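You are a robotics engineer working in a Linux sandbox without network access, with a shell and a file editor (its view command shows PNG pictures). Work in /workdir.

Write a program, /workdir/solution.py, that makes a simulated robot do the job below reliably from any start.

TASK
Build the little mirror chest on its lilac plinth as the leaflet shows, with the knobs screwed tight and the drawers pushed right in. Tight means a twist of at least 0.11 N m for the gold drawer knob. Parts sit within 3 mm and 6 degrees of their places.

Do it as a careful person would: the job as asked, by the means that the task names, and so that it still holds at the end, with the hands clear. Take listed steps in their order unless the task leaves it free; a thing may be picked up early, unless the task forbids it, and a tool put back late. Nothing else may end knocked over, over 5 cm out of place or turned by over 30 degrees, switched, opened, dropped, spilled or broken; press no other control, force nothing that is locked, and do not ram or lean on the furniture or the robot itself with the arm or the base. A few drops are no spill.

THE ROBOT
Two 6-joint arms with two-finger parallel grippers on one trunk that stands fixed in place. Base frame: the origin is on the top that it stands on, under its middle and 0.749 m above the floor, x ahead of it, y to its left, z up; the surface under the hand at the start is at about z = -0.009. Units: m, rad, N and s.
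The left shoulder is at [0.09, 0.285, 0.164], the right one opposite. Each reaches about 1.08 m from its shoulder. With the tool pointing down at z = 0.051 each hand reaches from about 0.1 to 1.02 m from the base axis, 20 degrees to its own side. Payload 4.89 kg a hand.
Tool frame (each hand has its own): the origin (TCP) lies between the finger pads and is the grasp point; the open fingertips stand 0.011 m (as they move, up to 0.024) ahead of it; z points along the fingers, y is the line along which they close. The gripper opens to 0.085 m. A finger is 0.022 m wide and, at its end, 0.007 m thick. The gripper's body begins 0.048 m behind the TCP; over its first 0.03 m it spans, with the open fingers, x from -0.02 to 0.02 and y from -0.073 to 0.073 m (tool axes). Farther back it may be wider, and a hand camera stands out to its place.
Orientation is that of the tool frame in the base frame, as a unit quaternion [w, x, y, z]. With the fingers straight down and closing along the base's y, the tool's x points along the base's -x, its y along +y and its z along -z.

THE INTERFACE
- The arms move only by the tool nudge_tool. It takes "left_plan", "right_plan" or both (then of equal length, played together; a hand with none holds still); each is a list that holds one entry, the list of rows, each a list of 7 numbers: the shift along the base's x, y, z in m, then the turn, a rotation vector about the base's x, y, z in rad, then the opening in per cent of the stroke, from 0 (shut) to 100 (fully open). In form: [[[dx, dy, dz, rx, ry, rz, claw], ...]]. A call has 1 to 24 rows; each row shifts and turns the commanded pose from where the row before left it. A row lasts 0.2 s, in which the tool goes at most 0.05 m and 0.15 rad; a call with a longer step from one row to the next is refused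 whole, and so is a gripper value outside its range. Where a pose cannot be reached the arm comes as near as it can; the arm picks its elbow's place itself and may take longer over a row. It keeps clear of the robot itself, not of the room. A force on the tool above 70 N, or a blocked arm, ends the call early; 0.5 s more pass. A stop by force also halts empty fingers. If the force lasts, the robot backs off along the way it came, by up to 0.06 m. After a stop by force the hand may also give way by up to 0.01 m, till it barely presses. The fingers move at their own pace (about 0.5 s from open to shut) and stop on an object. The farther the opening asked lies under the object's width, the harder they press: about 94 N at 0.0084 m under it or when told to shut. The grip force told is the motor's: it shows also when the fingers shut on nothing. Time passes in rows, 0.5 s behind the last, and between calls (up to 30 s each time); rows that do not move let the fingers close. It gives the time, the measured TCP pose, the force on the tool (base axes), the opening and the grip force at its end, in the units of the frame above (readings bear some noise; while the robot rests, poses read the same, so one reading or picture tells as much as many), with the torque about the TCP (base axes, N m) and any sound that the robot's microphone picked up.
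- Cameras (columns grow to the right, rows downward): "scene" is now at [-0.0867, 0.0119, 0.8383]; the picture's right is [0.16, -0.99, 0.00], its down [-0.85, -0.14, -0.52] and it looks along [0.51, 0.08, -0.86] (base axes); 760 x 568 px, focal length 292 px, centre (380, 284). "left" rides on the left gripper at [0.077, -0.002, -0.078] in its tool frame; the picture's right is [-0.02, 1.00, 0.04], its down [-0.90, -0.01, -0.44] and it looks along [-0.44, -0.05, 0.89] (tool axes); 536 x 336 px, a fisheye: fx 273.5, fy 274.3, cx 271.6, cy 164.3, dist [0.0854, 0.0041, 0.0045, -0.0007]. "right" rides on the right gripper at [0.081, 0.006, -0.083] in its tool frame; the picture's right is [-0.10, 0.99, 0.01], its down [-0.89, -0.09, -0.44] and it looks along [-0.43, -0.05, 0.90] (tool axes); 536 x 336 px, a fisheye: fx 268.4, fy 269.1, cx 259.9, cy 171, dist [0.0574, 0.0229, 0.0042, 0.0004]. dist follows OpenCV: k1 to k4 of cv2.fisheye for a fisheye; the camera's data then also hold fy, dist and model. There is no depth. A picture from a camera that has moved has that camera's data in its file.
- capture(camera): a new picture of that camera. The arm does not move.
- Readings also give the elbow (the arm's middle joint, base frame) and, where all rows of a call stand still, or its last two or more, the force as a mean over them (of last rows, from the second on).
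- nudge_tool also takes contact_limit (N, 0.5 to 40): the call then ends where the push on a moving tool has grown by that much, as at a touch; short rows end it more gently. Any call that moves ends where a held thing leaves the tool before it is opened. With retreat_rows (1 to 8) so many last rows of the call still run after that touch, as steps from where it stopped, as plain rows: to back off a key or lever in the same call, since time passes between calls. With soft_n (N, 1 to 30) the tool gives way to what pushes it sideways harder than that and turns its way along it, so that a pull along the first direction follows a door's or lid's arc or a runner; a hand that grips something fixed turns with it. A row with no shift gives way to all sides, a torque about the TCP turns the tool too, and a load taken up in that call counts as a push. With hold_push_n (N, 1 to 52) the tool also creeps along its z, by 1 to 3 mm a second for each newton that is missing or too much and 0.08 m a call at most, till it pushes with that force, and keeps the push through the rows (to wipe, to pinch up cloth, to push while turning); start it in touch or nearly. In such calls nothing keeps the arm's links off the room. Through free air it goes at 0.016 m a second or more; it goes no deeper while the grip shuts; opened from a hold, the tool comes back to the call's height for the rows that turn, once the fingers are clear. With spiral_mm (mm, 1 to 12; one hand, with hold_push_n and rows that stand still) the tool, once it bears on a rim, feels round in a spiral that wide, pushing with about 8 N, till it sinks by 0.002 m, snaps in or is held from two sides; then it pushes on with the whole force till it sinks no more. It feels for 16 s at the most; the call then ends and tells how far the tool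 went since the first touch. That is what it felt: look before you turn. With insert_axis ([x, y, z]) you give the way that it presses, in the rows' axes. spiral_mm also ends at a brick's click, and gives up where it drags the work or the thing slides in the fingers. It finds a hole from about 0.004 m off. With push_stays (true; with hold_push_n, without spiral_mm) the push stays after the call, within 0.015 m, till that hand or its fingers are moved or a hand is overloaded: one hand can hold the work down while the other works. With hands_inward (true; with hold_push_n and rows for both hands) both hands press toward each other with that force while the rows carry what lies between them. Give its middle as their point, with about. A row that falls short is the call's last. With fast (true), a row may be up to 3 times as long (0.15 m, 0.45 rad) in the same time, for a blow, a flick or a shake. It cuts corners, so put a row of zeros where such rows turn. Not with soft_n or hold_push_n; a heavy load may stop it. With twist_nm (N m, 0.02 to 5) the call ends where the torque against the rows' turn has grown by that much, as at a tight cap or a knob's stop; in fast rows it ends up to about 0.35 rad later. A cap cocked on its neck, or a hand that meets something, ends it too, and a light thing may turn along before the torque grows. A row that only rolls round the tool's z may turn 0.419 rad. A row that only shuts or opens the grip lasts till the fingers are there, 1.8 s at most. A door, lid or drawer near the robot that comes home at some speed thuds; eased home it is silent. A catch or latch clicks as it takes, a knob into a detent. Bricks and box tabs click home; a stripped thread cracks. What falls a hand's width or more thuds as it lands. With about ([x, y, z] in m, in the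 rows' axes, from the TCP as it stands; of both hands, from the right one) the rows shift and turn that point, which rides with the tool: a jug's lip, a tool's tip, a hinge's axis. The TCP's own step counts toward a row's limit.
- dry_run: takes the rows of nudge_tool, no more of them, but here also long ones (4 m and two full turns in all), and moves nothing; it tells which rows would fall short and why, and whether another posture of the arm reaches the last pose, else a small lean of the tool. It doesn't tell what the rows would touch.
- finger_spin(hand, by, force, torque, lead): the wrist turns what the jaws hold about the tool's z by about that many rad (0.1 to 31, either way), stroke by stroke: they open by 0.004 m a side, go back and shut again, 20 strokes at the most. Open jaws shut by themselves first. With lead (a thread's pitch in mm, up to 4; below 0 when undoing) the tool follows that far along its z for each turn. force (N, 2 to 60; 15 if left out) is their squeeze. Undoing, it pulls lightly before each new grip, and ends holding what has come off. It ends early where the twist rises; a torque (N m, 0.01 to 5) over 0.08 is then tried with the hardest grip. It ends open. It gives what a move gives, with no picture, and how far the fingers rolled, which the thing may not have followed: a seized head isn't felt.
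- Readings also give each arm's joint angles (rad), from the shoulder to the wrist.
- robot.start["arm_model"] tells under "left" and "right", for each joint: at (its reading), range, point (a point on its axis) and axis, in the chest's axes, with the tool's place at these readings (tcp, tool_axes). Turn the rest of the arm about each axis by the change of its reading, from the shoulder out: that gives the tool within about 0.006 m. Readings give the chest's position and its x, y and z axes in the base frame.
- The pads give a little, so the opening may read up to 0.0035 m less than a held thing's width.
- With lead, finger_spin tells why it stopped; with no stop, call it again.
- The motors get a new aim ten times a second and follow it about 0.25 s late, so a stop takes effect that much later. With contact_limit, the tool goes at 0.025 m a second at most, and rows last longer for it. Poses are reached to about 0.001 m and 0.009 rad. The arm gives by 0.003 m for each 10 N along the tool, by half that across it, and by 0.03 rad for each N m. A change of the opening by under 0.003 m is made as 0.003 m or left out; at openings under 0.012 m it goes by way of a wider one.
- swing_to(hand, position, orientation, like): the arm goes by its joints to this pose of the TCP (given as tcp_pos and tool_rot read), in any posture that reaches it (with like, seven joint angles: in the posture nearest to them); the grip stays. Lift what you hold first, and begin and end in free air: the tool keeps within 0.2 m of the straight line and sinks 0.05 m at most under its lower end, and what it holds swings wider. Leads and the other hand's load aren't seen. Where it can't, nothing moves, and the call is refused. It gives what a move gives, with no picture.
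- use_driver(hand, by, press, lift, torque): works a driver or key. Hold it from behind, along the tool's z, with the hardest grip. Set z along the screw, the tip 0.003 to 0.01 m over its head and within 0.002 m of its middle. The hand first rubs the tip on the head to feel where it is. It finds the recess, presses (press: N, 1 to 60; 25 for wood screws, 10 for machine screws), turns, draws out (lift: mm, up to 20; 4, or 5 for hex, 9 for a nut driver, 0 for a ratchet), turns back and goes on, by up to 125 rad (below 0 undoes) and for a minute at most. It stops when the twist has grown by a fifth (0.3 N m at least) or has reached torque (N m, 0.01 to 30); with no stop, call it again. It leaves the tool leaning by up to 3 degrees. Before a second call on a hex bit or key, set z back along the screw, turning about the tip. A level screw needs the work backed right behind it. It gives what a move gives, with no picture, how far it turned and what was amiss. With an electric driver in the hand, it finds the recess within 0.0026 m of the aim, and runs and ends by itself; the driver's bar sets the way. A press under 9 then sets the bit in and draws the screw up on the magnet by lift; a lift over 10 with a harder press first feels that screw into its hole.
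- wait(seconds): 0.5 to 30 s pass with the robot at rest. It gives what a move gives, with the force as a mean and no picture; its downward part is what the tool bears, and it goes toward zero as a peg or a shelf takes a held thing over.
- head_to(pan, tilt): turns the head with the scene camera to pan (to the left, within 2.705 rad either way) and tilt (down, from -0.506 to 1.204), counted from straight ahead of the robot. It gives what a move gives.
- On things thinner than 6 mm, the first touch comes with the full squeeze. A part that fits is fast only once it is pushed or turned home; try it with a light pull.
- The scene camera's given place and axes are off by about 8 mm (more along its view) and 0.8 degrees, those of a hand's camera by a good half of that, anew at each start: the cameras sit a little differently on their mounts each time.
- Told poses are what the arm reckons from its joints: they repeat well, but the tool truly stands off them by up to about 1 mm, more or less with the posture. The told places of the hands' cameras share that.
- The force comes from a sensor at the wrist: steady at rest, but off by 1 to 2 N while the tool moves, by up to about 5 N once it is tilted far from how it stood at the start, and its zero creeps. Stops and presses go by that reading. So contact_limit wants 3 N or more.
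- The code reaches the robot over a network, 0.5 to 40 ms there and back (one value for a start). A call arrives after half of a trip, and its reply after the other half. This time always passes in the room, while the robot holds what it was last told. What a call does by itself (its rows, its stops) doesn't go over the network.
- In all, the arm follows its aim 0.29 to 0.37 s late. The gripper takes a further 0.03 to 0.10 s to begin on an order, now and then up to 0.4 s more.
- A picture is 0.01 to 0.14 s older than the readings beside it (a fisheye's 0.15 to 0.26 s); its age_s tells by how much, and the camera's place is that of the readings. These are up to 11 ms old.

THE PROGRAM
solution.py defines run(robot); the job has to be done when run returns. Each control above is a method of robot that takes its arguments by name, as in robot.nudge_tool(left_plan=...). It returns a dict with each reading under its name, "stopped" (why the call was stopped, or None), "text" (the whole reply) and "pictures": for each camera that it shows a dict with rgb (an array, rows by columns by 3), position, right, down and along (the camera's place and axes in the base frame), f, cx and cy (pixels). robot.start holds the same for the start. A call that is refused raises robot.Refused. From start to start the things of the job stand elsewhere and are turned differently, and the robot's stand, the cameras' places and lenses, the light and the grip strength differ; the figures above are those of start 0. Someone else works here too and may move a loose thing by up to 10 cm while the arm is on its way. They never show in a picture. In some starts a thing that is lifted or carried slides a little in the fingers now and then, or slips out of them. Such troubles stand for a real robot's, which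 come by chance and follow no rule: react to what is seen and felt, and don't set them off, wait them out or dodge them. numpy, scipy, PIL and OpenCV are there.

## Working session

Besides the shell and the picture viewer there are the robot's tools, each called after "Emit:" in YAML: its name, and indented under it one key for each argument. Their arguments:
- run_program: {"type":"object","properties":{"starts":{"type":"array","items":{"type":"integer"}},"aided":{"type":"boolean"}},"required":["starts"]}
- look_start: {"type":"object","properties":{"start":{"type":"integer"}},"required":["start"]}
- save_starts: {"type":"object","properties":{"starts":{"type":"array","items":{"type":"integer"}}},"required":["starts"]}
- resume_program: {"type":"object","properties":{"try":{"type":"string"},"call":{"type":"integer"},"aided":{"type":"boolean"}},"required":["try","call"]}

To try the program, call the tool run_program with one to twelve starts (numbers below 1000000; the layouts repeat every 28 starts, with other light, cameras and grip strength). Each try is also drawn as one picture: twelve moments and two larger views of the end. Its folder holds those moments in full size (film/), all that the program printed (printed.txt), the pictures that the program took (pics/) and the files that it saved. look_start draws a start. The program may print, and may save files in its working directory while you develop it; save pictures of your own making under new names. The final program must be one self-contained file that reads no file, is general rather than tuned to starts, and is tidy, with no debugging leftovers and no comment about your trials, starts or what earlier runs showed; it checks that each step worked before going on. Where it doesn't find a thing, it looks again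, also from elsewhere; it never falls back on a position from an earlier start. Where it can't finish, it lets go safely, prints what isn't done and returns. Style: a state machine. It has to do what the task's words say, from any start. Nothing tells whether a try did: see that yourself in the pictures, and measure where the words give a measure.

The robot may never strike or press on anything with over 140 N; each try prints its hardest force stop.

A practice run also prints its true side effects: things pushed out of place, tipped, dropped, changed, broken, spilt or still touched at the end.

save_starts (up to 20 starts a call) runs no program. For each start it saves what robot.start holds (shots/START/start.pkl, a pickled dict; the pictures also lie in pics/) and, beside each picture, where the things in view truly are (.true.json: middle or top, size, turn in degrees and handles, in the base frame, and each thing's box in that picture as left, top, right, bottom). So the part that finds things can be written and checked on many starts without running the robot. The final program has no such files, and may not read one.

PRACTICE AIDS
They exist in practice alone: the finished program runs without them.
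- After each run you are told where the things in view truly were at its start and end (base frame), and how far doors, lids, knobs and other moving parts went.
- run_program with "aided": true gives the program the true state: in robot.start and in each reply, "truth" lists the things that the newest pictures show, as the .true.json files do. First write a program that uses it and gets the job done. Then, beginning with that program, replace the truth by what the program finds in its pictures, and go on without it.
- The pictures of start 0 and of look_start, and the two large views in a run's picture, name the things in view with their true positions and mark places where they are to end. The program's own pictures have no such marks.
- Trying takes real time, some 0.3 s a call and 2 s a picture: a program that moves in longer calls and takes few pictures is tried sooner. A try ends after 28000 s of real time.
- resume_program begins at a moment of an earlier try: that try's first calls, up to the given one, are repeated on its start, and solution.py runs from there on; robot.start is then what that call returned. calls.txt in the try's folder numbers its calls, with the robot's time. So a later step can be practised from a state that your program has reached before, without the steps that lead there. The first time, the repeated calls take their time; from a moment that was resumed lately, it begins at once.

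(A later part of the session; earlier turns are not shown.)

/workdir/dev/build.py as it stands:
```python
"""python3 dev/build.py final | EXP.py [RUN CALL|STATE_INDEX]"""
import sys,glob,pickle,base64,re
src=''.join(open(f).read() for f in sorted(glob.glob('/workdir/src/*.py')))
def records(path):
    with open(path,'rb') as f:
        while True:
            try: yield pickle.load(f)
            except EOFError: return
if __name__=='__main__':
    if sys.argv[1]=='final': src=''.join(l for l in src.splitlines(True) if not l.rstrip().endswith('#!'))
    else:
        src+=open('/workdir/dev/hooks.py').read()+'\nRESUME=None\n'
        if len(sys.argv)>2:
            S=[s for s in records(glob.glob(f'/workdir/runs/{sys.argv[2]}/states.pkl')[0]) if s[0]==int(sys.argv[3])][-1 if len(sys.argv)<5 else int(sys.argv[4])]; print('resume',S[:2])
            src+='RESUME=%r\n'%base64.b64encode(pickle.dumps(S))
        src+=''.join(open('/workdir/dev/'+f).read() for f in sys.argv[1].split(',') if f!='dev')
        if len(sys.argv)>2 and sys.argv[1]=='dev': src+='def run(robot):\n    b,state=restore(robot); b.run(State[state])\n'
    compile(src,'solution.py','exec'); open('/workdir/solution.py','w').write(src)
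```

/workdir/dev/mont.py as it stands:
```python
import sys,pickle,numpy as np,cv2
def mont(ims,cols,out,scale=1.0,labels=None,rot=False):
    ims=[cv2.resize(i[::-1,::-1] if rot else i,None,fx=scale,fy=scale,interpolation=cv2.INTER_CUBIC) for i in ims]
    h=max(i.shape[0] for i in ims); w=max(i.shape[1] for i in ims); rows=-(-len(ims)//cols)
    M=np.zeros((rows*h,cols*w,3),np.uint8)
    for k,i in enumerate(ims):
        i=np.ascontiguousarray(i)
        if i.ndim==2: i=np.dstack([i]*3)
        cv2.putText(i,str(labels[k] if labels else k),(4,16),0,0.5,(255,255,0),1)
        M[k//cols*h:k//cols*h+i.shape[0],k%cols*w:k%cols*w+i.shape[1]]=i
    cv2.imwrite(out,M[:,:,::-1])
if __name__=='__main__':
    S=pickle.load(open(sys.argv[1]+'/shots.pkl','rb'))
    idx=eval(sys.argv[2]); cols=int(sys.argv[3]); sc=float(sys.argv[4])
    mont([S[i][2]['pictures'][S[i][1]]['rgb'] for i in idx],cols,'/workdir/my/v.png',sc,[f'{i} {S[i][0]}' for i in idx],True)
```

Emit:
run_program:
  starts: [54,43,46,30,28,29,31,36,37,42,47,49]

```text
start 54: the program ran to its end; ended at 2266 s after 1317 calls; force stops 0; side effects: none; picture: runs/034_start54/film.png
truly, at the start (base frame, m): lilac chest plinth middle [0.225, 0.053, 0.004], turned 90.0 degrees; short chest wall middle [0.301, 0.409, 0.03], turned 92.0 degrees; short chest wall middle [0.303, 0.352, 0.03], turned 92.0 degrees; short chest wall middle [0.305, 0.294, 0.03], turned 92.0 degrees; short chest wall middle [0.308, 0.237, 0.03], turned 92.0 degrees; long chest wall middle [0.388, 0.326, 0.03], turned 92.0 degrees; lilac chest top middle [0.607, 0.276, 0.009], turned -59.0 degrees; floral chest drawer middle [0.331, -0.147, 0.037], turned -74.0 degrees; floral chest drawer middle [0.301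, -0.227, 0.037], turned -99.0 degrees; floral chest drawer middle [0.351, -0.293, 0.037], turned 79.0 degrees; grooved mirror post middle [0.455, -0.147, 0.047], turned -104.0 degrees; grooved mirror post middle [0.405, -0.345, 0.047], turned -111.0 degrees; acrylic mirror pane middle [0.43, -0.246, 0.037], turned 76.0 degrees; lilac heart rail middle [0.397, -0.016, 0.017], turned -77.0 degrees; gold drawer knob middle [0.137, -0.147, 0.005], turned -127.0 degrees; gold drawer knob middle [0.157, -0.199, 0.005], turned -112.0 degrees
truly, at the end (base frame, m): lilac chest plinth middle [0.227, 0.051, 0.004], turned 83.0 degrees; short chest wall middle [0.245, 0.146, 0.034], turned 83.0 degrees; short chest wall middle [0.236, 0.082, 0.034], turned -98.0 degrees; short chest wall middle [0.228, 0.018, 0.034], turned 83.0 degrees; short chest wall middle [0.219, -0.046, 0.034], turned -98.0 degrees; long chest wall middle [0.189, 0.056, 0.034], turned -97.0 degrees; lilac chest top middle [0.227, 0.051, 0.072], turned 83.0 degrees; floral chest drawer middle [0.225, -0.015, 0.034], turned 82.0 degrees; floral chest drawer middle [0.241, 0.114, 0.034], turned 82.0 degrees; floral chest drawer middle [0.233, 0.049, 0.034], turned 83.0 degrees; grooved mirror post middle [0.199, -0.004, 0.12], turned 83.0 degrees; grooved mirror post middle [0.214, 0.11, 0.12], turned -98.0 degrees; acrylic mirror pane middle [0.207, 0.053, 0.122], turned 83.0 degrees; lilac heart rail middle [0.207, 0.053, 0.181], turned -97.0 degrees; gold drawer knob middle [0.275, 0.044, 0.034], turned -99.0 degrees; gold drawer knob middle [0.267, -0.02, 0.034], turned -98.0 degrees
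The chest is built.

start 43: the program ran to its end; ended at 3220 s after 1632 calls; force stops 0; side effects: none; picture: runs/034_start43/film.png
truly, at the start (base frame, m): lilac chest plinth middle [0.366, 0.043, 0.0], turned 63.0 degrees; short chest wall middle [0.321, 0.408, 0.023], turned 65.0 degrees; short chest wall middle [0.3, 0.361, 0.023], turned 65.0 degrees; short chest wall middle [0.278, 0.314, 0.023], turned 65.0 degrees; short chest wall middle [0.257, 0.266, 0.023], turned 65.0 degrees; long chest wall middle [0.358, 0.305, 0.023], turned 65.0 degrees; lilac chest top middle [0.542, 0.365, 0.004], turned -95.0 degrees; floral chest drawer middle [0.329, -0.111, 0.029], turned -79.0 degrees; floral chest drawer middle [0.346, -0.252, 0.029], turned -2.0 degrees; floral chest drawer middle [0.245, -0.293, 0.029], turned -47.0 degrees; grooved mirror post middle [0.453, -0.207, 0.039], turned -87.0 degrees; grooved mirror post middle [0.452, -0.392, 0.039], turned -10.0 degrees; acrylic mirror pane middle [0.452, -0.3, 0.03], turned 91.0 degrees; lilac heart rail middle [0.481, -0.027, 0.011], turned 81.0 degrees; gold drawer knob middle [0.222, -0.131, 0.0], turned 143.0 degrees; gold drawer knob middle [0.179, -0.118, 0.0], turned 101.0 degrees
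truly, at the end (base frame, m): lilac chest plinth middle [0.293, 0.11, 0.0], turned 0.0 degrees; short chest wall middle [0.205, 0.104, 0.027], turned -180.0 degrees; long chest wall middle [0.292, 0.145, 0.027], turned 0.0 degrees; lilac chest top middle [0.293, 0.11, 0.061], turned 0.0 degrees; floral chest drawer middle [0.234, 0.103, 0.027], turned 0.0 degrees; floral chest drawer middle [0.292, 0.103, 0.027], turned 1.0 degrees; floral chest drawer middle [0.351, 0.105, 0.027], turned 0.0 degrees; grooved mirror post middle [0.241, 0.128, 0.105], turned 0.0 degrees; grooved mirror post middle [0.344, 0.129, 0.105], turned -179.0 degrees; acrylic mirror pane middle [0.292, 0.128, 0.106], turned 1.0 degrees; lilac heart rail middle [0.293, 0.129, 0.159], turned -180.0 degrees; gold drawer knob middle [0.234, 0.065, 0.027], turned -180.0 degrees; gold drawer knob middle [0.293, 0.065, 0.027], turned 1.0 degrees; gold drawer knob middle [0.351, 0.067, 0.027], turned -180.0 degrees
DELIVER: the short wall slipped out of the fingers
FETCH: the short wall is not between the fingers
FETCH: the short wall is not between the fingers
DELIVER: the short wall slipped out of the fingers
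FETCH: the short wall is not between the fingers
FETCH: the fingers met something on their way to the drawer
FETCH: the drawer is not where it was
The chest is built.

start 46: the program ran to its end; ended at 2876 s after 1383 calls; force stops 0; side effects: none; picture: runs/034_start46/film.png
truly, at the start (base frame, m): lilac chest plinth middle [0.231, -0.02, 0.008], turned 68.0 degrees; short chest wall middle [0.208, 0.387, 0.035], turned 99.0 degrees; short chest wall middle [0.218, 0.33, 0.035], turned 99.0 degrees; short chest wall middle [0.227, 0.273, 0.035], turned 99.0 degrees; short chest wall middle [0.236, 0.216, 0.035], turned 99.0 degrees; long chest wall middle [0.306, 0.315, 0.035], turned 99.0 degrees; lilac chest top middle [0.496, 0.276, 0.013], turned -91.0 degrees; floral chest drawer middle [0.293, -0.186, 0.041], turned -159.0 degrees; floral chest drawer middle [0.329, -0.306, 0.041], turned 59.0 degrees; grooved mirror post middle [0.418, -0.149, 0.052], turned -163.0 degrees; grooved mirror post middle [0.469, -0.349, 0.052], turned 18.0 degrees; acrylic mirror pane middle [0.443, -0.249, 0.042], turned 104.0 degrees; lilac heart rail middle [0.408, 0.066, 0.022], turned 20.0 degrees; gold drawer knob middle [0.109, -0.059, 0.009], turned -76.0 degrees; gold drawer knob middle [0.156, -0.238, 0.009], turned -65.0 degrees; gold drawer knob middle [0.014, -0.308, 0.009], turned -26.0 degrees
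truly, at the end (base frame, m): lilac chest plinth middle [0.231, -0.012, 0.008], turned 116.0 degrees; short chest wall middle [0.193, 0.078, 0.039], turned -64.0 degrees; short chest wall middle [0.222, 0.02, 0.039], turned -64.0 degrees; short chest wall middle [0.25, -0.039, 0.039], turned -64.0 degrees; short chest wall middle [0.279, -0.097, 0.039], turned 116.0 degrees; long chest wall middle [0.196, -0.028, 0.039], turned 116.0 degrees; lilac chest top middle [0.496, 0.276, 0.013], turned -91.0 degrees; floral chest drawer middle [0.293, -0.186, 0.041], turned -159.0 degrees; floral chest drawer middle [0.329, -0.306, 0.041], turned 59.0 degrees; floral chest drawer middle [0.213, -0.381, 0.041], turned 43.0 degrees; grooved mirror post middle [0.418, -0.149, 0.052], turned -163.0 degrees; grooved mirror post middle [0.469, -0.349, 0.052], turned 18.0 degrees; acrylic mirror pane middle [0.443, -0.249, 0.042], turned 104.0 degrees; lilac heart rail middle [0.408, 0.066, 0.022], turned 20.0 degrees; gold drawer knob middle [0.109, -0.059, 0.009], turned -76.0 degrees; gold drawer knob middle [0.156, -0.238, 0.009], turned -65.0 degrees
SEARCH: not found: top
SEARCH: not found: top
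SEARCH: not found: top
SEARCH: not found: top
SEARCH: not found: top
SEARCH: not found: top
SEARCH: not found: top
SEARCH: not found: top
SEARCH: not found: top
SEARCH: not found: top
SEARCH: not found: top
SEARCH: not found: top
SEARCH: not found: top
SEARCH: not found: top
SEARCH: not found: top
SEARCH: not found: top
SEARCH: not found: top
Not done: a top is not fitted; a drawer is not fitted; a drawer is not fitted; a drawer is not fitted; a knob is not fitted; a knob is not fitted; a knob is not fitted; a post is not fitted; a post is not fitted; a pane is not fitted; a rail is not fitted.

start 30: the program ran to its end; ended at 2510 s after 1429 calls; force stops 0; side effects: none; picture: runs/034_start30/film.png
truly, at the start (base frame, m): lilac chest plinth middle [0.326, 0.119, 0.002], turned -90.0 degrees; short chest wall middle [0.299, 0.434, 0.026], turned 95.0 degrees; short chest wall middle [0.304, 0.383, 0.026], turned 95.0 degrees; short chest wall middle [0.309, 0.331, 0.026], turned 95.0 degrees; short chest wall middle [0.314, 0.279, 0.026], turned 95.0 degrees; long chest wall middle [0.382, 0.364, 0.026], turned 95.0 degrees; lilac chest top middle [0.515, 0.45, 0.007], turned 175.0 degrees; floral chest drawer middle [0.322, -0.08, 0.032], turned 87.0 degrees; floral chest drawer middle [0.316, -0.153, 0.032], turned -71.0 degrees; floral chest drawer middle [0.216, -0.277, 0.032], turned -4.0 degrees; grooved mirror post middle [0.45, -0.023, 0.042], turned -113.0 degrees; grooved mirror post middle [0.397, -0.201, 0.042], turned -12.0 degrees; acrylic mirror pane middle [0.423, -0.112, 0.033], turned 74.0 degrees; lilac heart rail middle [0.451, 0.295, 0.014], turned 92.0 degrees; gold drawer knob middle [0.173, 0.051, 0.003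], turned 168.0 degrees; gold drawer knob middle [0.253, -0.135, 0.003], turned -154.0 degrees
truly, at the end (base frame, m): lilac chest plinth middle [0.269, 0.143, 0.002], turned 3.0 degrees; short chest wall middle [0.357, 0.143, 0.03], turned 3.0 degrees; short chest wall middle [0.299, 0.139, 0.03], turned 3.0 degrees; short chest wall middle [0.241, 0.136, 0.03], turned -177.0 degrees; short chest wall middle [0.182, 0.133, 0.03], turned 3.0 degrees; lilac chest top middle [0.269, 0.143, 0.065], turned 3.0 degrees; floral chest drawer middle [0.328, 0.14, 0.03], turned 3.0 degrees; floral chest drawer middle [0.211, 0.133, 0.03], turned 3.0 degrees; floral chest drawer middle [0.269, 0.137, 0.03], turned 3.0 degrees; grooved mirror post middle [0.321, 0.164, 0.108], turned -177.0 degrees; grooved mirror post middle [0.217, 0.158, 0.108], turned 3.0 degrees; acrylic mirror pane middle [0.269, 0.161, 0.11], turned -177.0 degrees; lilac heart rail middle [0.269, 0.161, 0.163], turned -177.0 degrees; gold drawer knob middle [0.213, 0.095, 0.03], turned -177.0 degrees; gold drawer knob middle [0.271, 0.099, 0.03], turned 3.0 degrees; gold drawer knob middle [0.33, 0.102, 0.03], turned 3.0 degrees
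DELIVER: the knob slipped out of the fingers
The chest is built.

start 28: the program ran to its end; ended at 2137 s after 1210 calls; force stops 0; side effects: none; picture: runs/034_start28/film.png
truly, at the start (base frame, m): lilac chest plinth middle [0.258, 0.113, -0.002], turned 67.0 degrees; short chest wall middle [0.248, 0.5, 0.022], turned 66.0 degrees; short chest wall middle [0.226, 0.452, 0.022], turned -113.0 degrees; short chest wall middle [0.205, 0.405, 0.022], turned 66.0 degrees; short chest wall middle [0.184, 0.358, 0.022], turned 66.0 degrees; long chest wall middle [0.285, 0.398, 0.022], turned 66.0 degrees; lilac chest top middle [0.541, 0.437, 0.003], turned 49.0 degrees; floral chest drawer middle [0.357, 0.052, 0.028], turned 7.0 degrees; floral chest drawer middle [0.313, -0.065, 0.028], turned -107.0 degrees; floral chest drawer middle [0.331, -0.268, 0.028], turned -63.0 degrees; grooved mirror post middle [0.424, -0.052, 0.037], turned 98.0 degrees; grooved mirror post middle [0.427, -0.236, 0.037], turned -169.0 degrees; acrylic mirror pane middle [0.425, -0.144, 0.028], turned -90.0 degrees; lilac heart rail middle [0.449, 0.058, 0.01], turned -104.0 degrees; gold drawer knob middle [0.228, -0.066, -0.001], turned -146.0 degrees; gold drawer knob middle [0.326, -0.137, -0.001], turned -77.0 degrees
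truly, at the end (base frame, m): lilac chest plinth middle [0.224, 0.14, -0.002], turned 78.0 degrees; short chest wall middle [0.235, 0.168, 0.026], turned 78.0 degrees; short chest wall middle [0.247, 0.225, 0.026], turned -102.0 degrees; short chest wall middle [0.223, 0.111, 0.026], turned 78.0 degrees; short chest wall middle [0.21, 0.054, 0.026], turned 78.0 degrees; long chest wall middle [0.19, 0.148, 0.026], turned 78.0 degrees; lilac chest top middle [0.224, 0.141, 0.06], turned 78.0 degrees; floral chest drawer middle [0.219, 0.082, 0.026], turned 79.0 degrees; floral chest drawer middle [0.23, 0.14, 0.026], turned 78.0 degrees; floral chest drawer middle [0.242, 0.197, 0.026], turned 78.0 degrees; grooved mirror post middle [0.195, 0.094, 0.103], turned 78.0 degrees; grooved mirror post middle [0.218, 0.195, 0.103], turned -102.0 degrees; acrylic mirror pane middle [0.207, 0.145, 0.105], turned 77.0 degrees; lilac heart rail middle [0.206, 0.145, 0.158], turned -103.0 degrees; gold drawer knob middle [0.256, 0.075, 0.026], turned -101.0 degrees; gold drawer knob middle [0.28, 0.189, 0.026], turned -102.0 degrees
FETCH: the drawer is not between the fingers
DELIVER: the right fingers met something
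Not done: a knob is not tight.

start 29: the program ran to its end; ended at 2468 s after 1382 calls; force stops 0; side effects: none; picture: runs/034_start29/film.png
truly, at the start (base frame, m): lilac chest plinth middle [0.252, 0.088, 0.008], turned 90.0 degrees; short chest wall middle [0.242, 0.424, 0.034], turned 91.0 degrees; short chest wall middle [0.243, 0.366, 0.034], turned 91.0 degrees; short chest wall middle [0.245, 0.307, 0.034], turned -90.0 degrees; short chest wall middle [0.246, 0.248, 0.034], turned 91.0 degrees; long chest wall middle [0.33, 0.338, 0.034], turned 91.0 degrees; lilac chest top middle [0.474, 0.38, 0.013], turned 87.0 degrees; floral chest drawer middle [0.318, -0.109, 0.041], turned -85.0 degrees; floral chest drawer middle [0.316, -0.214, 0.041], turned -128.0 degrees; floral chest drawer middle [0.24, -0.295, 0.041], turned 88.0 degrees; grooved mirror post middle [0.426, -0.128, 0.052], turned 93.0 degrees; grooved mirror post middle [0.437, -0.337, 0.052], turned -80.0 degrees; acrylic mirror pane middle [0.431, -0.232, 0.042], turned 93.0 degrees; lilac heart rail middle [0.39, 0.064, 0.021], turned 12.0 degrees; gold drawer knob middle [0.199, -0.099, 0.009], turned -75.0 degrees; gold drawer knob middle [0.239, -0.234, 0.009], turned -81.0 degrees
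truly, at the end (base frame, m): lilac chest plinth middle [0.259, 0.021, 0.008], turned 124.0 degrees; short chest wall middle [0.208, 0.106, 0.039], turned -56.0 degrees; short chest wall middle [0.245, 0.051, 0.039], turned -56.0 degrees; short chest wall middle [0.282, -0.004, 0.039], turned 124.0 degrees; short chest wall middle [0.319, -0.058, 0.039], turned 124.0 degrees; long chest wall middle [0.227, -0.001, 0.039], turned 124.0 degrees; lilac chest top middle [0.259, 0.02, 0.078], turned 124.0 degrees; floral chest drawer middle [0.301, -0.029, 0.039], turned 124.0 degrees; floral chest drawer middle [0.227, 0.079, 0.039], turned 124.0 degrees; floral chest drawer middle [0.265, 0.024, 0.039], turned 124.0 degrees; grooved mirror post middle [0.274, -0.04, 0.127], turned 124.0 degrees; grooved mirror post middle [0.209, 0.057, 0.127], turned -56.0 degrees; acrylic mirror pane middle [0.242, 0.008, 0.129], turned -56.0 degrees; lilac heart rail middle [0.241, 0.009, 0.189], turned 124.0 degrees; gold drawer knob middle [0.337, -0.005, 0.039], turned 124.0 degrees; gold drawer knob middle [0.263, 0.103, 0.039], turned -56.0 degrees
DELIVER: the drawer slipped out of the fingers
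DELIVER: the drawer slipped out of the fingers
The chest is built.

start 31: the program ran to its end; ended at 2032 s after 1174 calls; force stops 0; side effects: none; picture: runs/034_start31/film.png
truly, at the start (base frame, m): lilac chest plinth middle [0.251, 0.021, 0.003], turned -167.0 degrees; short chest wall middle [0.243, 0.382, 0.029], turned 80.0 degrees; short chest wall middle [0.234, 0.325, 0.029], turned 80.0 degrees; short chest wall middle [0.224, 0.269, 0.029], turned 80.0 degrees; short chest wall middle [0.215, 0.213, 0.029], turned 80.0 degrees; long chest wall middle [0.311, 0.283, 0.029], turned 80.0 degrees; lilac chest top middle [0.474, 0.303, 0.009], turned 15.0 degrees; floral chest drawer middle [0.277, -0.154, 0.036], turned -102.0 degrees; floral chest drawer middle [0.11, -0.106, 0.036], turned 100.0 degrees; floral chest drawer middle [0.259, -0.35, 0.036], turned 79.0 degrees; grooved mirror post middle [0.366, -0.184, 0.047], turned 73.0 degrees; grooved mirror post middle [0.324, -0.384, 0.047], turned -9.0 degrees; acrylic mirror pane middle [0.345, -0.284, 0.037], turned 78.0 degrees; lilac heart rail middle [0.066, 0.176, 0.017], turned 61.0 degrees; gold drawer knob middle [0.042, -0.074, 0.005], turned -84.0 degrees; gold drawer knob middle [0.179, -0.154, 0.005], turned 160.0 degrees
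truly, at the end (base frame, m): lilac chest plinth middle [0.209, -0.063, 0.003], turned 145.0 degrees; short chest wall middle [0.133, -0.003, 0.034], turned -35.0 degrees; long chest wall middle [0.187, -0.094, 0.034], turned -35.0 degrees; lilac chest top middle [0.209, -0.063, 0.072], turned 145.0 degrees; grooved mirror post middle [0.366, -0.184, 0.047], turned 73.0 degrees; grooved mirror post middle [0.324, -0.384, 0.047], turned -9.0 degrees; acrylic mirror pane middle [0.345, -0.284, 0.037], turned 78.0 degrees; lilac heart rail middle [0.066, 0.176, 0.017], turned 61.0 degrees; gold drawer knob middle [0.151, -0.225, 0.005], turned 43.0 degrees
CHOOSE: there is no way to fit the knob
CHOOSE: there is no way to fit the knob
FETCH: the knob is not between the fingers
CHOOSE: there is no way to fit the knob
CHOOSE: there is no way to fit the knob
CHOOSE: there is no way to fit the knob
CHOOSE: there is no way to fit the knob
CHOOSE: there is no way to fit the knob
CHOOSE: there is no way to fit the knob
CHOOSE: there is no way to fit the knob
CHOOSE: there is no way to fit the knob
CHOOSE: there is no way to fit the knob
CHOOSE: there is no way to fit the knob
CHOOSE: there is no way to fit the knob
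CHOOSE: there is no way to fit the knob
Not done: a knob is not fitted; a post is not fitted; a post is not fitted; a pane is not fitted; a rail is not fitted.

start 36: the program ran to its end; ended at 2347 s after 1313 calls; force stops 0; side effects: none; picture: runs/034_start36/film.png
truly, at the start (base frame, m): lilac chest plinth middle [0.293, 0.033, 0.004], turned -89.0 degrees; short chest wall middle [0.197, 0.425, 0.028], turned 75.0 degrees; short chest wall middle [0.183, 0.374, 0.028], turned -106.0 degrees; short chest wall middle [0.17, 0.322, 0.028], turned 75.0 degrees; short chest wall middle [0.157, 0.271, 0.028], turned -104.0 degrees; long chest wall middle [0.252, 0.329, 0.028], turned 75.0 degrees; lilac chest top middle [0.442, 0.288, 0.009], turned -175.0 degrees; floral chest drawer middle [0.344, -0.132, 0.034], turned -100.0 degrees; floral chest drawer middle [0.325, -0.229, 0.034], turned 31.0 degrees; floral chest drawer middle [0.276, -0.309, 0.034], turned 103.0 degrees; grooved mirror post middle [0.396, -0.203, 0.044], turned 0.0 degrees; grooved mirror post middle [0.4, -0.392, 0.044], turned -93.0 degrees; acrylic mirror pane middle [0.398, -0.297, 0.035], turned 91.0 degrees; lilac heart rail middle [0.443, -0.048, 0.016], turned 65.0 degrees; gold drawer knob middle [0.125, 0.002, 0.005], turned -104.0 degrees; gold drawer knob middle [0.171, -0.139, 0.005], turned -66.0 degrees
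truly, at the end (base frame, m): lilac chest plinth middle [0.295, 0.112, 0.004], turned 2.0 degrees; short chest wall middle [0.265, 0.107, 0.032], turned 2.0 degrees; short chest wall middle [0.206, 0.105, 0.032], turned -178.0 degrees; long chest wall middle [0.293, 0.148, 0.032], turned 2.0 degrees; lilac chest top middle [0.295, 0.113, 0.067], turned 2.0 degrees; floral chest drawer middle [0.294, 0.106, 0.032], turned 2.0 degrees; floral chest drawer middle [0.235, 0.104, 0.032], turned 2.0 degrees; floral chest drawer middle [0.354, 0.109, 0.032], turned 2.0 degrees; grooved mirror post middle [0.241, 0.13, 0.112], turned 2.0 degrees; grooved mirror post middle [0.347, 0.134, 0.112], turned -178.0 degrees; acrylic mirror pane middle [0.294, 0.132, 0.113], turned -178.0 degrees; lilac heart rail middle [0.294, 0.132, 0.167], turned 2.0 degrees; gold drawer knob middle [0.355, 0.07, 0.032], turned 2.0 degrees; gold drawer knob middle [0.296, 0.067, 0.032], turned 2.0 degrees; gold drawer knob middle [0.237, 0.065, 0.032], turned 2.0 degrees
FETCH: the knob is not between the fingers
The chest is built.

start 37: the program ran to its end; ended at 2167 s after 1262 calls; force stops 0; side effects: none; picture: runs/034_start37/film.png
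truly, at the start (base frame, m): lilac chest plinth middle [0.3, 0.054, 0.003], turned 64.0 degrees; short chest wall middle [0.222, 0.421, 0.027], turned 99.0 degrees; short chest wall middle [0.23, 0.369, 0.027], turned 99.0 degrees; short chest wall middle [0.238, 0.316, 0.027], turned 99.0 degrees; short chest wall middle [0.246, 0.264, 0.027], turned 99.0 degrees; long chest wall middle [0.311, 0.354, 0.027], turned 99.0 degrees; lilac chest top middle [0.518, 0.339, 0.007], turned -102.0 degrees; floral chest drawer middle [0.431, -0.003, 0.033], turned -98.0 degrees; floral chest drawer middle [0.232, -0.219, 0.033], turned 24.0 degrees; floral chest drawer middle [0.261, -0.353, 0.033], turned -80.0 degrees; grooved mirror post middle [0.471, -0.13, 0.042], turned -178.0 degrees; grooved mirror post middle [0.494, -0.317, 0.042], turned 90.0 degrees; acrylic mirror pane middle [0.482, -0.224, 0.033], turned 97.0 degrees; lilac heart rail middle [0.167, -0.078, 0.015], turned 175.0 degrees; gold drawer knob middle [0.263, -0.124, 0.004], turned 129.0 degrees; gold drawer knob middle [0.342, -0.089, 0.004], turned 31.0 degrees
truly, at the end (base frame, m): lilac chest plinth middle [0.293, 0.109, 0.003], turned 29.0 degrees; short chest wall middle [0.373, 0.148, 0.03], turned 29.0 degrees; short chest wall middle [0.321, 0.119, 0.03], turned -152.0 degrees; short chest wall middle [0.269, 0.09, 0.03], turned 29.0 degrees; short chest wall middle [0.216, 0.062, 0.03], turned -151.0 degrees; lilac chest top middle [0.292, 0.109, 0.066], turned 29.0 degrees; floral chest drawer middle [0.347, 0.132, 0.031], turned 29.0 degrees; floral chest drawer middle [0.243, 0.075, 0.031], turned 29.0 degrees; floral chest drawer middle [0.295, 0.104, 0.031], turned 29.0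 degrees; grooved mirror post middle [0.33, 0.151, 0.11], turned -151.0 degrees; grooved mirror post middle [0.237, 0.1, 0.11], turned 29.0 degrees; acrylic mirror pane middle [0.283, 0.125, 0.112], turned 29.0 degrees; lilac heart rail middle [0.284, 0.125, 0.166], turned 29.0 degrees; gold drawer knob middle [0.262, 0.041, 0.031], turned -151.0 degrees; gold drawer knob middle [0.366, 0.098, 0.031], turned -151.0 degrees; gold drawer knob middle [0.314, 0.069, 0.031], turned -151.0 degrees
The chest is built.

start 42: the program ran to its end; ended at 2230 s after 1249 calls; force stops 0; side effects: none; picture: runs/034_start42/film.png
truly, at the start (base frame, m): lilac chest plinth middle [0.253, -0.027, 0.006], turned -85.0 degrees; short chest wall middle [0.128, 0.277, 0.031], turned 131.0 degrees; short chest wall middle [0.163, 0.237, 0.031], turned 131.0 degrees; short chest wall middle [0.198, 0.197, 0.031], turned 130.0 degrees; short chest wall middle [0.232, 0.157, 0.031], turned 131.0 degrees; long chest wall middle [0.239, 0.268, 0.031], turned 131.0 degrees; lilac chest top middle [0.431, 0.431, 0.011], turned 94.0 degrees; floral chest drawer middle [0.378, -0.056, 0.037], turned -167.0 degrees; floral chest drawer middle [0.436, -0.174, 0.037], turned -62.0 degrees; floral chest drawer middle [0.3, -0.375, 0.037], turned -138.0 degrees; grooved mirror post middle [0.413, -0.262, 0.046], turned -12.0 degrees; grooved mirror post middle [0.394, -0.451, 0.046], turned -106.0 degrees; acrylic mirror pane middle [0.404, -0.356, 0.037], turned 84.0 degrees; lilac heart rail middle [0.374, 0.056, 0.019], turned 123.0 degrees; gold drawer knob middle [0.146, -0.069, 0.007], turned -94.0 degrees; gold drawer knob middle [0.282, -0.151, 0.007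], turned -122.0 degrees
truly, at the end (base frame, m): lilac chest plinth middle [0.228, -0.1, 0.006], turned 127.0 degrees; short chest wall middle [0.178, -0.026, 0.034], turned -53.0 degrees; short chest wall middle [0.214, -0.073, 0.034], turned 127.0 degrees; short chest wall middle [0.25, -0.121, 0.034], turned 127.0 degrees; short chest wall middle [0.286, -0.168, 0.034], turned 127.0 degrees; long chest wall middle [0.2, -0.121, 0.034], turned 127.0 degrees; lilac chest top middle [0.228, -0.1, 0.07], turned 127.0 degrees; floral chest drawer middle [0.269, -0.143, 0.035], turned 127.0 degrees; floral chest drawer middle [0.234, -0.096, 0.035], turned 128.0 degrees; floral chest drawer middle [0.197, -0.049, 0.035], turned 127.0 degrees; grooved mirror post middle [0.245, -0.154, 0.114], turned 127.0 degrees; grooved mirror post middle [0.181, -0.069, 0.114], turned -53.0 degrees; acrylic mirror pane middle [0.213, -0.111, 0.116], turned 127.0 degrees; lilac heart rail middle [0.213, -0.111, 0.17], turned 127.0 degrees; gold drawer knob middle [0.3, -0.12, 0.035], turned 127.0 degrees; gold drawer knob middle [0.265, -0.072, 0.035], turned 128.0 degrees
The chest is built.

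start 47: the program ran to its end; ended at 2334 s after 1336 calls; force stops 0; side effects: none; picture: runs/034_start47/film.png
truly, at the start (base frame, m): lilac chest plinth middle [0.369, 0.023, 0.004], turned -161.0 degrees; short chest wall middle [0.251, 0.359, 0.03], turned 97.0 degrees; short chest wall middle [0.258, 0.305, 0.03], turned 97.0 degrees; short chest wall middle [0.265, 0.25, 0.03], turned 97.0 degrees; short chest wall middle [0.271, 0.195, 0.03], turned -84.0 degrees; long chest wall middle [0.342, 0.287, 0.03], turned 97.0 degrees; lilac chest top middle [0.477, 0.263, 0.009], turned -57.0 degrees; floral chest drawer middle [0.28, -0.142, 0.036], turned -94.0 degrees; floral chest drawer middle [0.263, -0.274, 0.036], turned -142.0 degrees; floral chest drawer middle [0.251, -0.392, 0.036], turned -152.0 degrees; grooved mirror post middle [0.446, -0.197, 0.046], turned -19.0 degrees; grooved mirror post middle [0.407, -0.391, 0.046], turned 176.0 degrees; acrylic mirror pane middle [0.427, -0.294, 0.036], turned 79.0 degrees; lilac heart rail middle [0.157, 0.036, 0.017], turned 44.0 degrees; gold drawer knob middle [0.149, -0.101, 0.005], turned -68.0 degrees; gold drawer knob middle [0.192, -0.222, 0.005], turned -1.0 degrees
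truly, at the end (base frame, m): lilac chest plinth middle [0.374, 0.02, 0.004], turned -84.0 degrees; short chest wall middle [0.379, -0.074, 0.033], turned 96.0 degrees; short chest wall middle [0.373, -0.011, 0.033], turned 96.0 degrees; short chest wall middle [0.359, 0.112, 0.033], turned -84.0 degrees; lilac chest top middle [0.375, 0.02, 0.071], turned -84.0 degrees; floral chest drawer middle [0.375, -0.042, 0.034], turned -84.0 degrees; floral chest drawer middle [0.362, 0.082, 0.034], turned -84.0 degrees; floral chest drawer middle [0.368, 0.02, 0.034], turned -84.0 degrees; grooved mirror post middle [0.388, 0.077, 0.117], turned -83.0 degrees; grooved mirror post middle [0.4, -0.033, 0.117], turned 96.0 degrees; acrylic mirror pane middle [0.395, 0.022, 0.118], turned -84.0 degrees; lilac heart rail middle [0.394, 0.022, 0.175], turned -84.0 degrees; gold drawer knob middle [0.328, 0.016, 0.034], turned 96.0 degrees; gold drawer knob middle [0.321, 0.077, 0.034], turned 96.0 degrees; gold drawer knob middle [0.335, -0.046, 0.034], turned 96.0 degrees
FETCH: the drawer is not between the fingers
The chest is built.

start 49: the program ran to its end; ended at 2288 s after 1318 calls; force stops 0; side effects: none; picture: runs/034_start49/film.png
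truly, at the start (base frame, m): lilac chest plinth middle [0.263, 0.006, 0.0], turned 18.0 degrees; short chest wall middle [0.152, 0.312, 0.025], turned 96.0 degrees; short chest wall middle [0.157, 0.26, 0.025], turned 96.0 degrees; short chest wall middle [0.162, 0.207, 0.025], turned 96.0 degrees; short chest wall middle [0.167, 0.154, 0.025], turned 96.0 degrees; long chest wall middle [0.236, 0.241, 0.025], turned 96.0 degrees; lilac chest top middle [0.469, 0.305, 0.005], turned -107.0 degrees; floral chest drawer middle [0.238, -0.093, 0.031], turned 2.0 degrees; floral chest drawer middle [0.367, -0.28, 0.031], turned -57.0 degrees; floral chest drawer middle [0.349, -0.438, 0.031], turned -18.0 degrees; grooved mirror post middle [0.42, -0.128, 0.04], turned 113.0 degrees; grooved mirror post middle [0.472, -0.31, 0.04], turned 112.0 degrees; acrylic mirror pane middle [0.446, -0.219, 0.031], turned 106.0 degrees; lilac heart rail middle [0.414, -0.007, 0.013], turned -76.0 degrees; gold drawer knob middle [0.305, -0.183, 0.001], turned -94.0 degrees; gold drawer knob middle [0.139, -0.172, 0.001], turned -72.0 degrees
truly, at the end (base frame, m): lilac chest plinth middle [0.2, -0.066, 0.0], turned 107.0 degrees; short chest wall middle [0.178, 0.021, 0.028], turned 107.0 degrees; short chest wall middle [0.195, -0.036, 0.028], turned -73.0 degrees; short chest wall middle [0.213, -0.094, 0.028], turned 106.0 degrees; short chest wall middle [0.23, -0.151, 0.028], turned 107.0 degrees; long chest wall middle [0.165, -0.077, 0.028], turned 107.0 degrees; lilac chest top middle [0.199, -0.067, 0.064], turned 107.0 degrees; floral chest drawer middle [0.222, -0.122, 0.029], turned 107.0 degrees; floral chest drawer middle [0.205, -0.065, 0.029], turned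 107.0 degrees; floral chest drawer middle [0.188, -0.008, 0.029], turned 107.0 degrees; grooved mirror post middle [0.196, -0.123, 0.108], turned 107.0 degrees; grooved mirror post middle [0.166, -0.021, 0.108], turned -74.0 degrees; acrylic mirror pane middle [0.181, -0.072, 0.11], turned 107.0 degrees; lilac heart rail middle [0.181, -0.072, 0.164], turned -73.0 degrees; gold drawer knob middle [0.226, 0.003, 0.029], turned -73.0 degrees; gold drawer knob middle [0.242, -0.054, 0.029], turned -73.0 degrees
The chest is built.
```

```bash
cd /workdir
grep -n "top\|room\|cal " runs/034_start46/log.txt | cut -c1-220 | head -30; cat dev/load.py | head -60
```

```text
3:   69 #51 cal [0.14, 0.14, 0.12, 0.1, 0.09, 0.14, 0.22, 0.08, 0.09, 0.09, 0.16, 0.14, 0.08, 0.11] 1.03 [231.5, -19.8, -0.0]
4:   69 #51 room [0.88] [8.7, -18.1, 6.7, -0.0, 0.0, 0.1]
17:  110 #87 room [0.87, 0.87] [9.2, -19.2, 4.6, -1.1, -0.7, 0.3]
18:  110 #87 found top [(0.44, [496.0, 275.0])]
19:  140 #102 confirm top [496.0, 275.0, 13.0] 0.43 0.43 [496.0, 275.0, 13.0] [0.0, 0.0, 1.0]
23:  192 #118 confirm top [496.0, 275.0, 13.0] 0.39 0.39 [496.0, 275.0, 13.0] [0.0, 0.0, 1.0]
25:  192 #118 TROUBLE not found: top
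30:  256 #154 found top [(0.4, [496.0, 275.0])]
31:  277 #169 confirm top [496.0, 275.0, 13.0] 0.41 0.41 [496.0, 275.0, 13.0] [0.0, 0.0, 1.0]
32:  328 #184 confirm top [496.0, 275.0, 13.0] 0.39 0.39 [496.0, 275.0, 13.0] [0.0, 0.0, 1.0]
34:  328 #184 TROUBLE not found: top
49:  404 #213    said: stopped in row 8 (right hand): TOUCH
73:  490 #262    said: stopped in row 8 (right hand): TOUCH
91:  546 #294    said: stopped in row 6 (right hand): TOUCH
93:  548 #296    said: stopped in row 4 (right hand): TOUCH
97:  568 #299    said: stopped in row 2 (right hand): TOUCH
115:  626 #333    said: stopped in row 8 (right hand): TOUCH
133:  683 #368    said: stopped in row 8 (right hand): TOUCH
141:  730 #410 found top [(0.52, [496.0, 275.0])]
142:  752 #425 confirm top [496.0, 275.0, 13.0] 0.4 0.4 [496.0, 275.0, 13.0] [0.0, 0.0, 1.0]
143:  804 #440 confirm top [496.0, 275.0, 13.0] 0.38 0.38 [496.0, 275.0, 13.0] [0.0, 0.0, 1.0]
145:  804 #440 TROUBLE not found: top
150:  874 #477 found top [(0.42, [496.0, 275.0])]
151:  896 #492 confirm top [496.0, 275.0, 13.0] 0.39 0.39 [496.0, 275.0, 13.0] [0.0, 0.0, 1.0]
152:  947 #507 confirm top [496.0, 275.0, 13.0] 0.37 0.37 [496.0, 275.0, 13.0] [0.0, 0.0, 1.0]
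154:  947 #507 TROUBLE not found: top
159: 1020 #544 found top [(0.4, [496.0, 275.0])]
160: 1048 #560 confirm top [496.0, 275.0, 13.0] 0.4 0.4 [496.0, 275.0, 13.0] [0.0, 0.0, 1.0]
161: 1096 #575 confirm top [496.0, 275.0, 13.0] 0.35 0.35 [496.0, 275.0, 13.0] [0.0, 0.0, 1.0]
163: 1096 #575 TROUBLE not found: top
"""exec solution.py (dev build) and give access to saved states/shots"""
import os,sys; os.environ['OMP_NUM_THREADS']='1'; sys.path.insert(0,'/workdir/dev'); os.chdir('/workdir')
import glob
from build import records
from mont import mont
from fake import Fake,truth_of
exec(compile(''.join(open(f).read() for f in sorted(glob.glob('/workdir/src/*.py'))+['/workdir/dev/hooks.py']+[f'/workdir/dev/{x}' for x in os.environ.get('EXTRA','').split(',') if x]),'sol','exec'))
note=lambda *a:print(*[round(float(x),2) if isinstance(x,(float,np.floating)) else x for x in a])
unpack=_load
def rundir(run): return glob.glob(f'/workdir/runs/{run}')[0]
def state(run,calls): return _load([s for s in records(rundir(run)+'/states.pkl') if s[0]<=calls][-1][2],None)
def shots(run): return {r[0]:r for r in records(rundir(run)+'/shots.pkl')}
def view_of(rec,after=None):
    """the view, and the builder as it was when the picture was taken (or at record `after`)"""
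    n,name,r,data=rec; b=_load((after or rec)[3],None); P=dict(r['pictures'][name]); P['rgb']=cv2.imdecode(P['rgb'],1); b.link.readings.update(r,pictures={name:P})
    v=b.lookout.eyes.view(name); v.number=n; return v,b
def draw(view,things,others=(),k=2,box=None):
    x0,y0,w,h=box or (0,0,*view.image.shape[1::-1]); im=cv2.resize(np.asarray(view.picture['rgb'])[y0:y0+h,x0:x0+w],None,fx=k,fy=k,interpolation=cv2.INTER_CUBIC)
    for t in things:
        for u in view.edges(t,list(dict.fromkeys([*things,*others])),1).pixels-[x0,y0]: cv2.circle(im,tuple(int(x) for x in np.round(((u+.5)*k-.5)*8)),6,(0,255,0),-1,cv2.LINE_AA,3)
    return im
if __name__=='__main__':
    S=shots(sys.argv[1]); idx=eval(sys.argv[2])
    mont([cv2.imdecode(S[i][2]['pictures'][S[i][1]]['rgb'],1) for i in idx],int(sys.argv[3]),'my/v.png',float(sys.argv[4]),list(idx),True)
```

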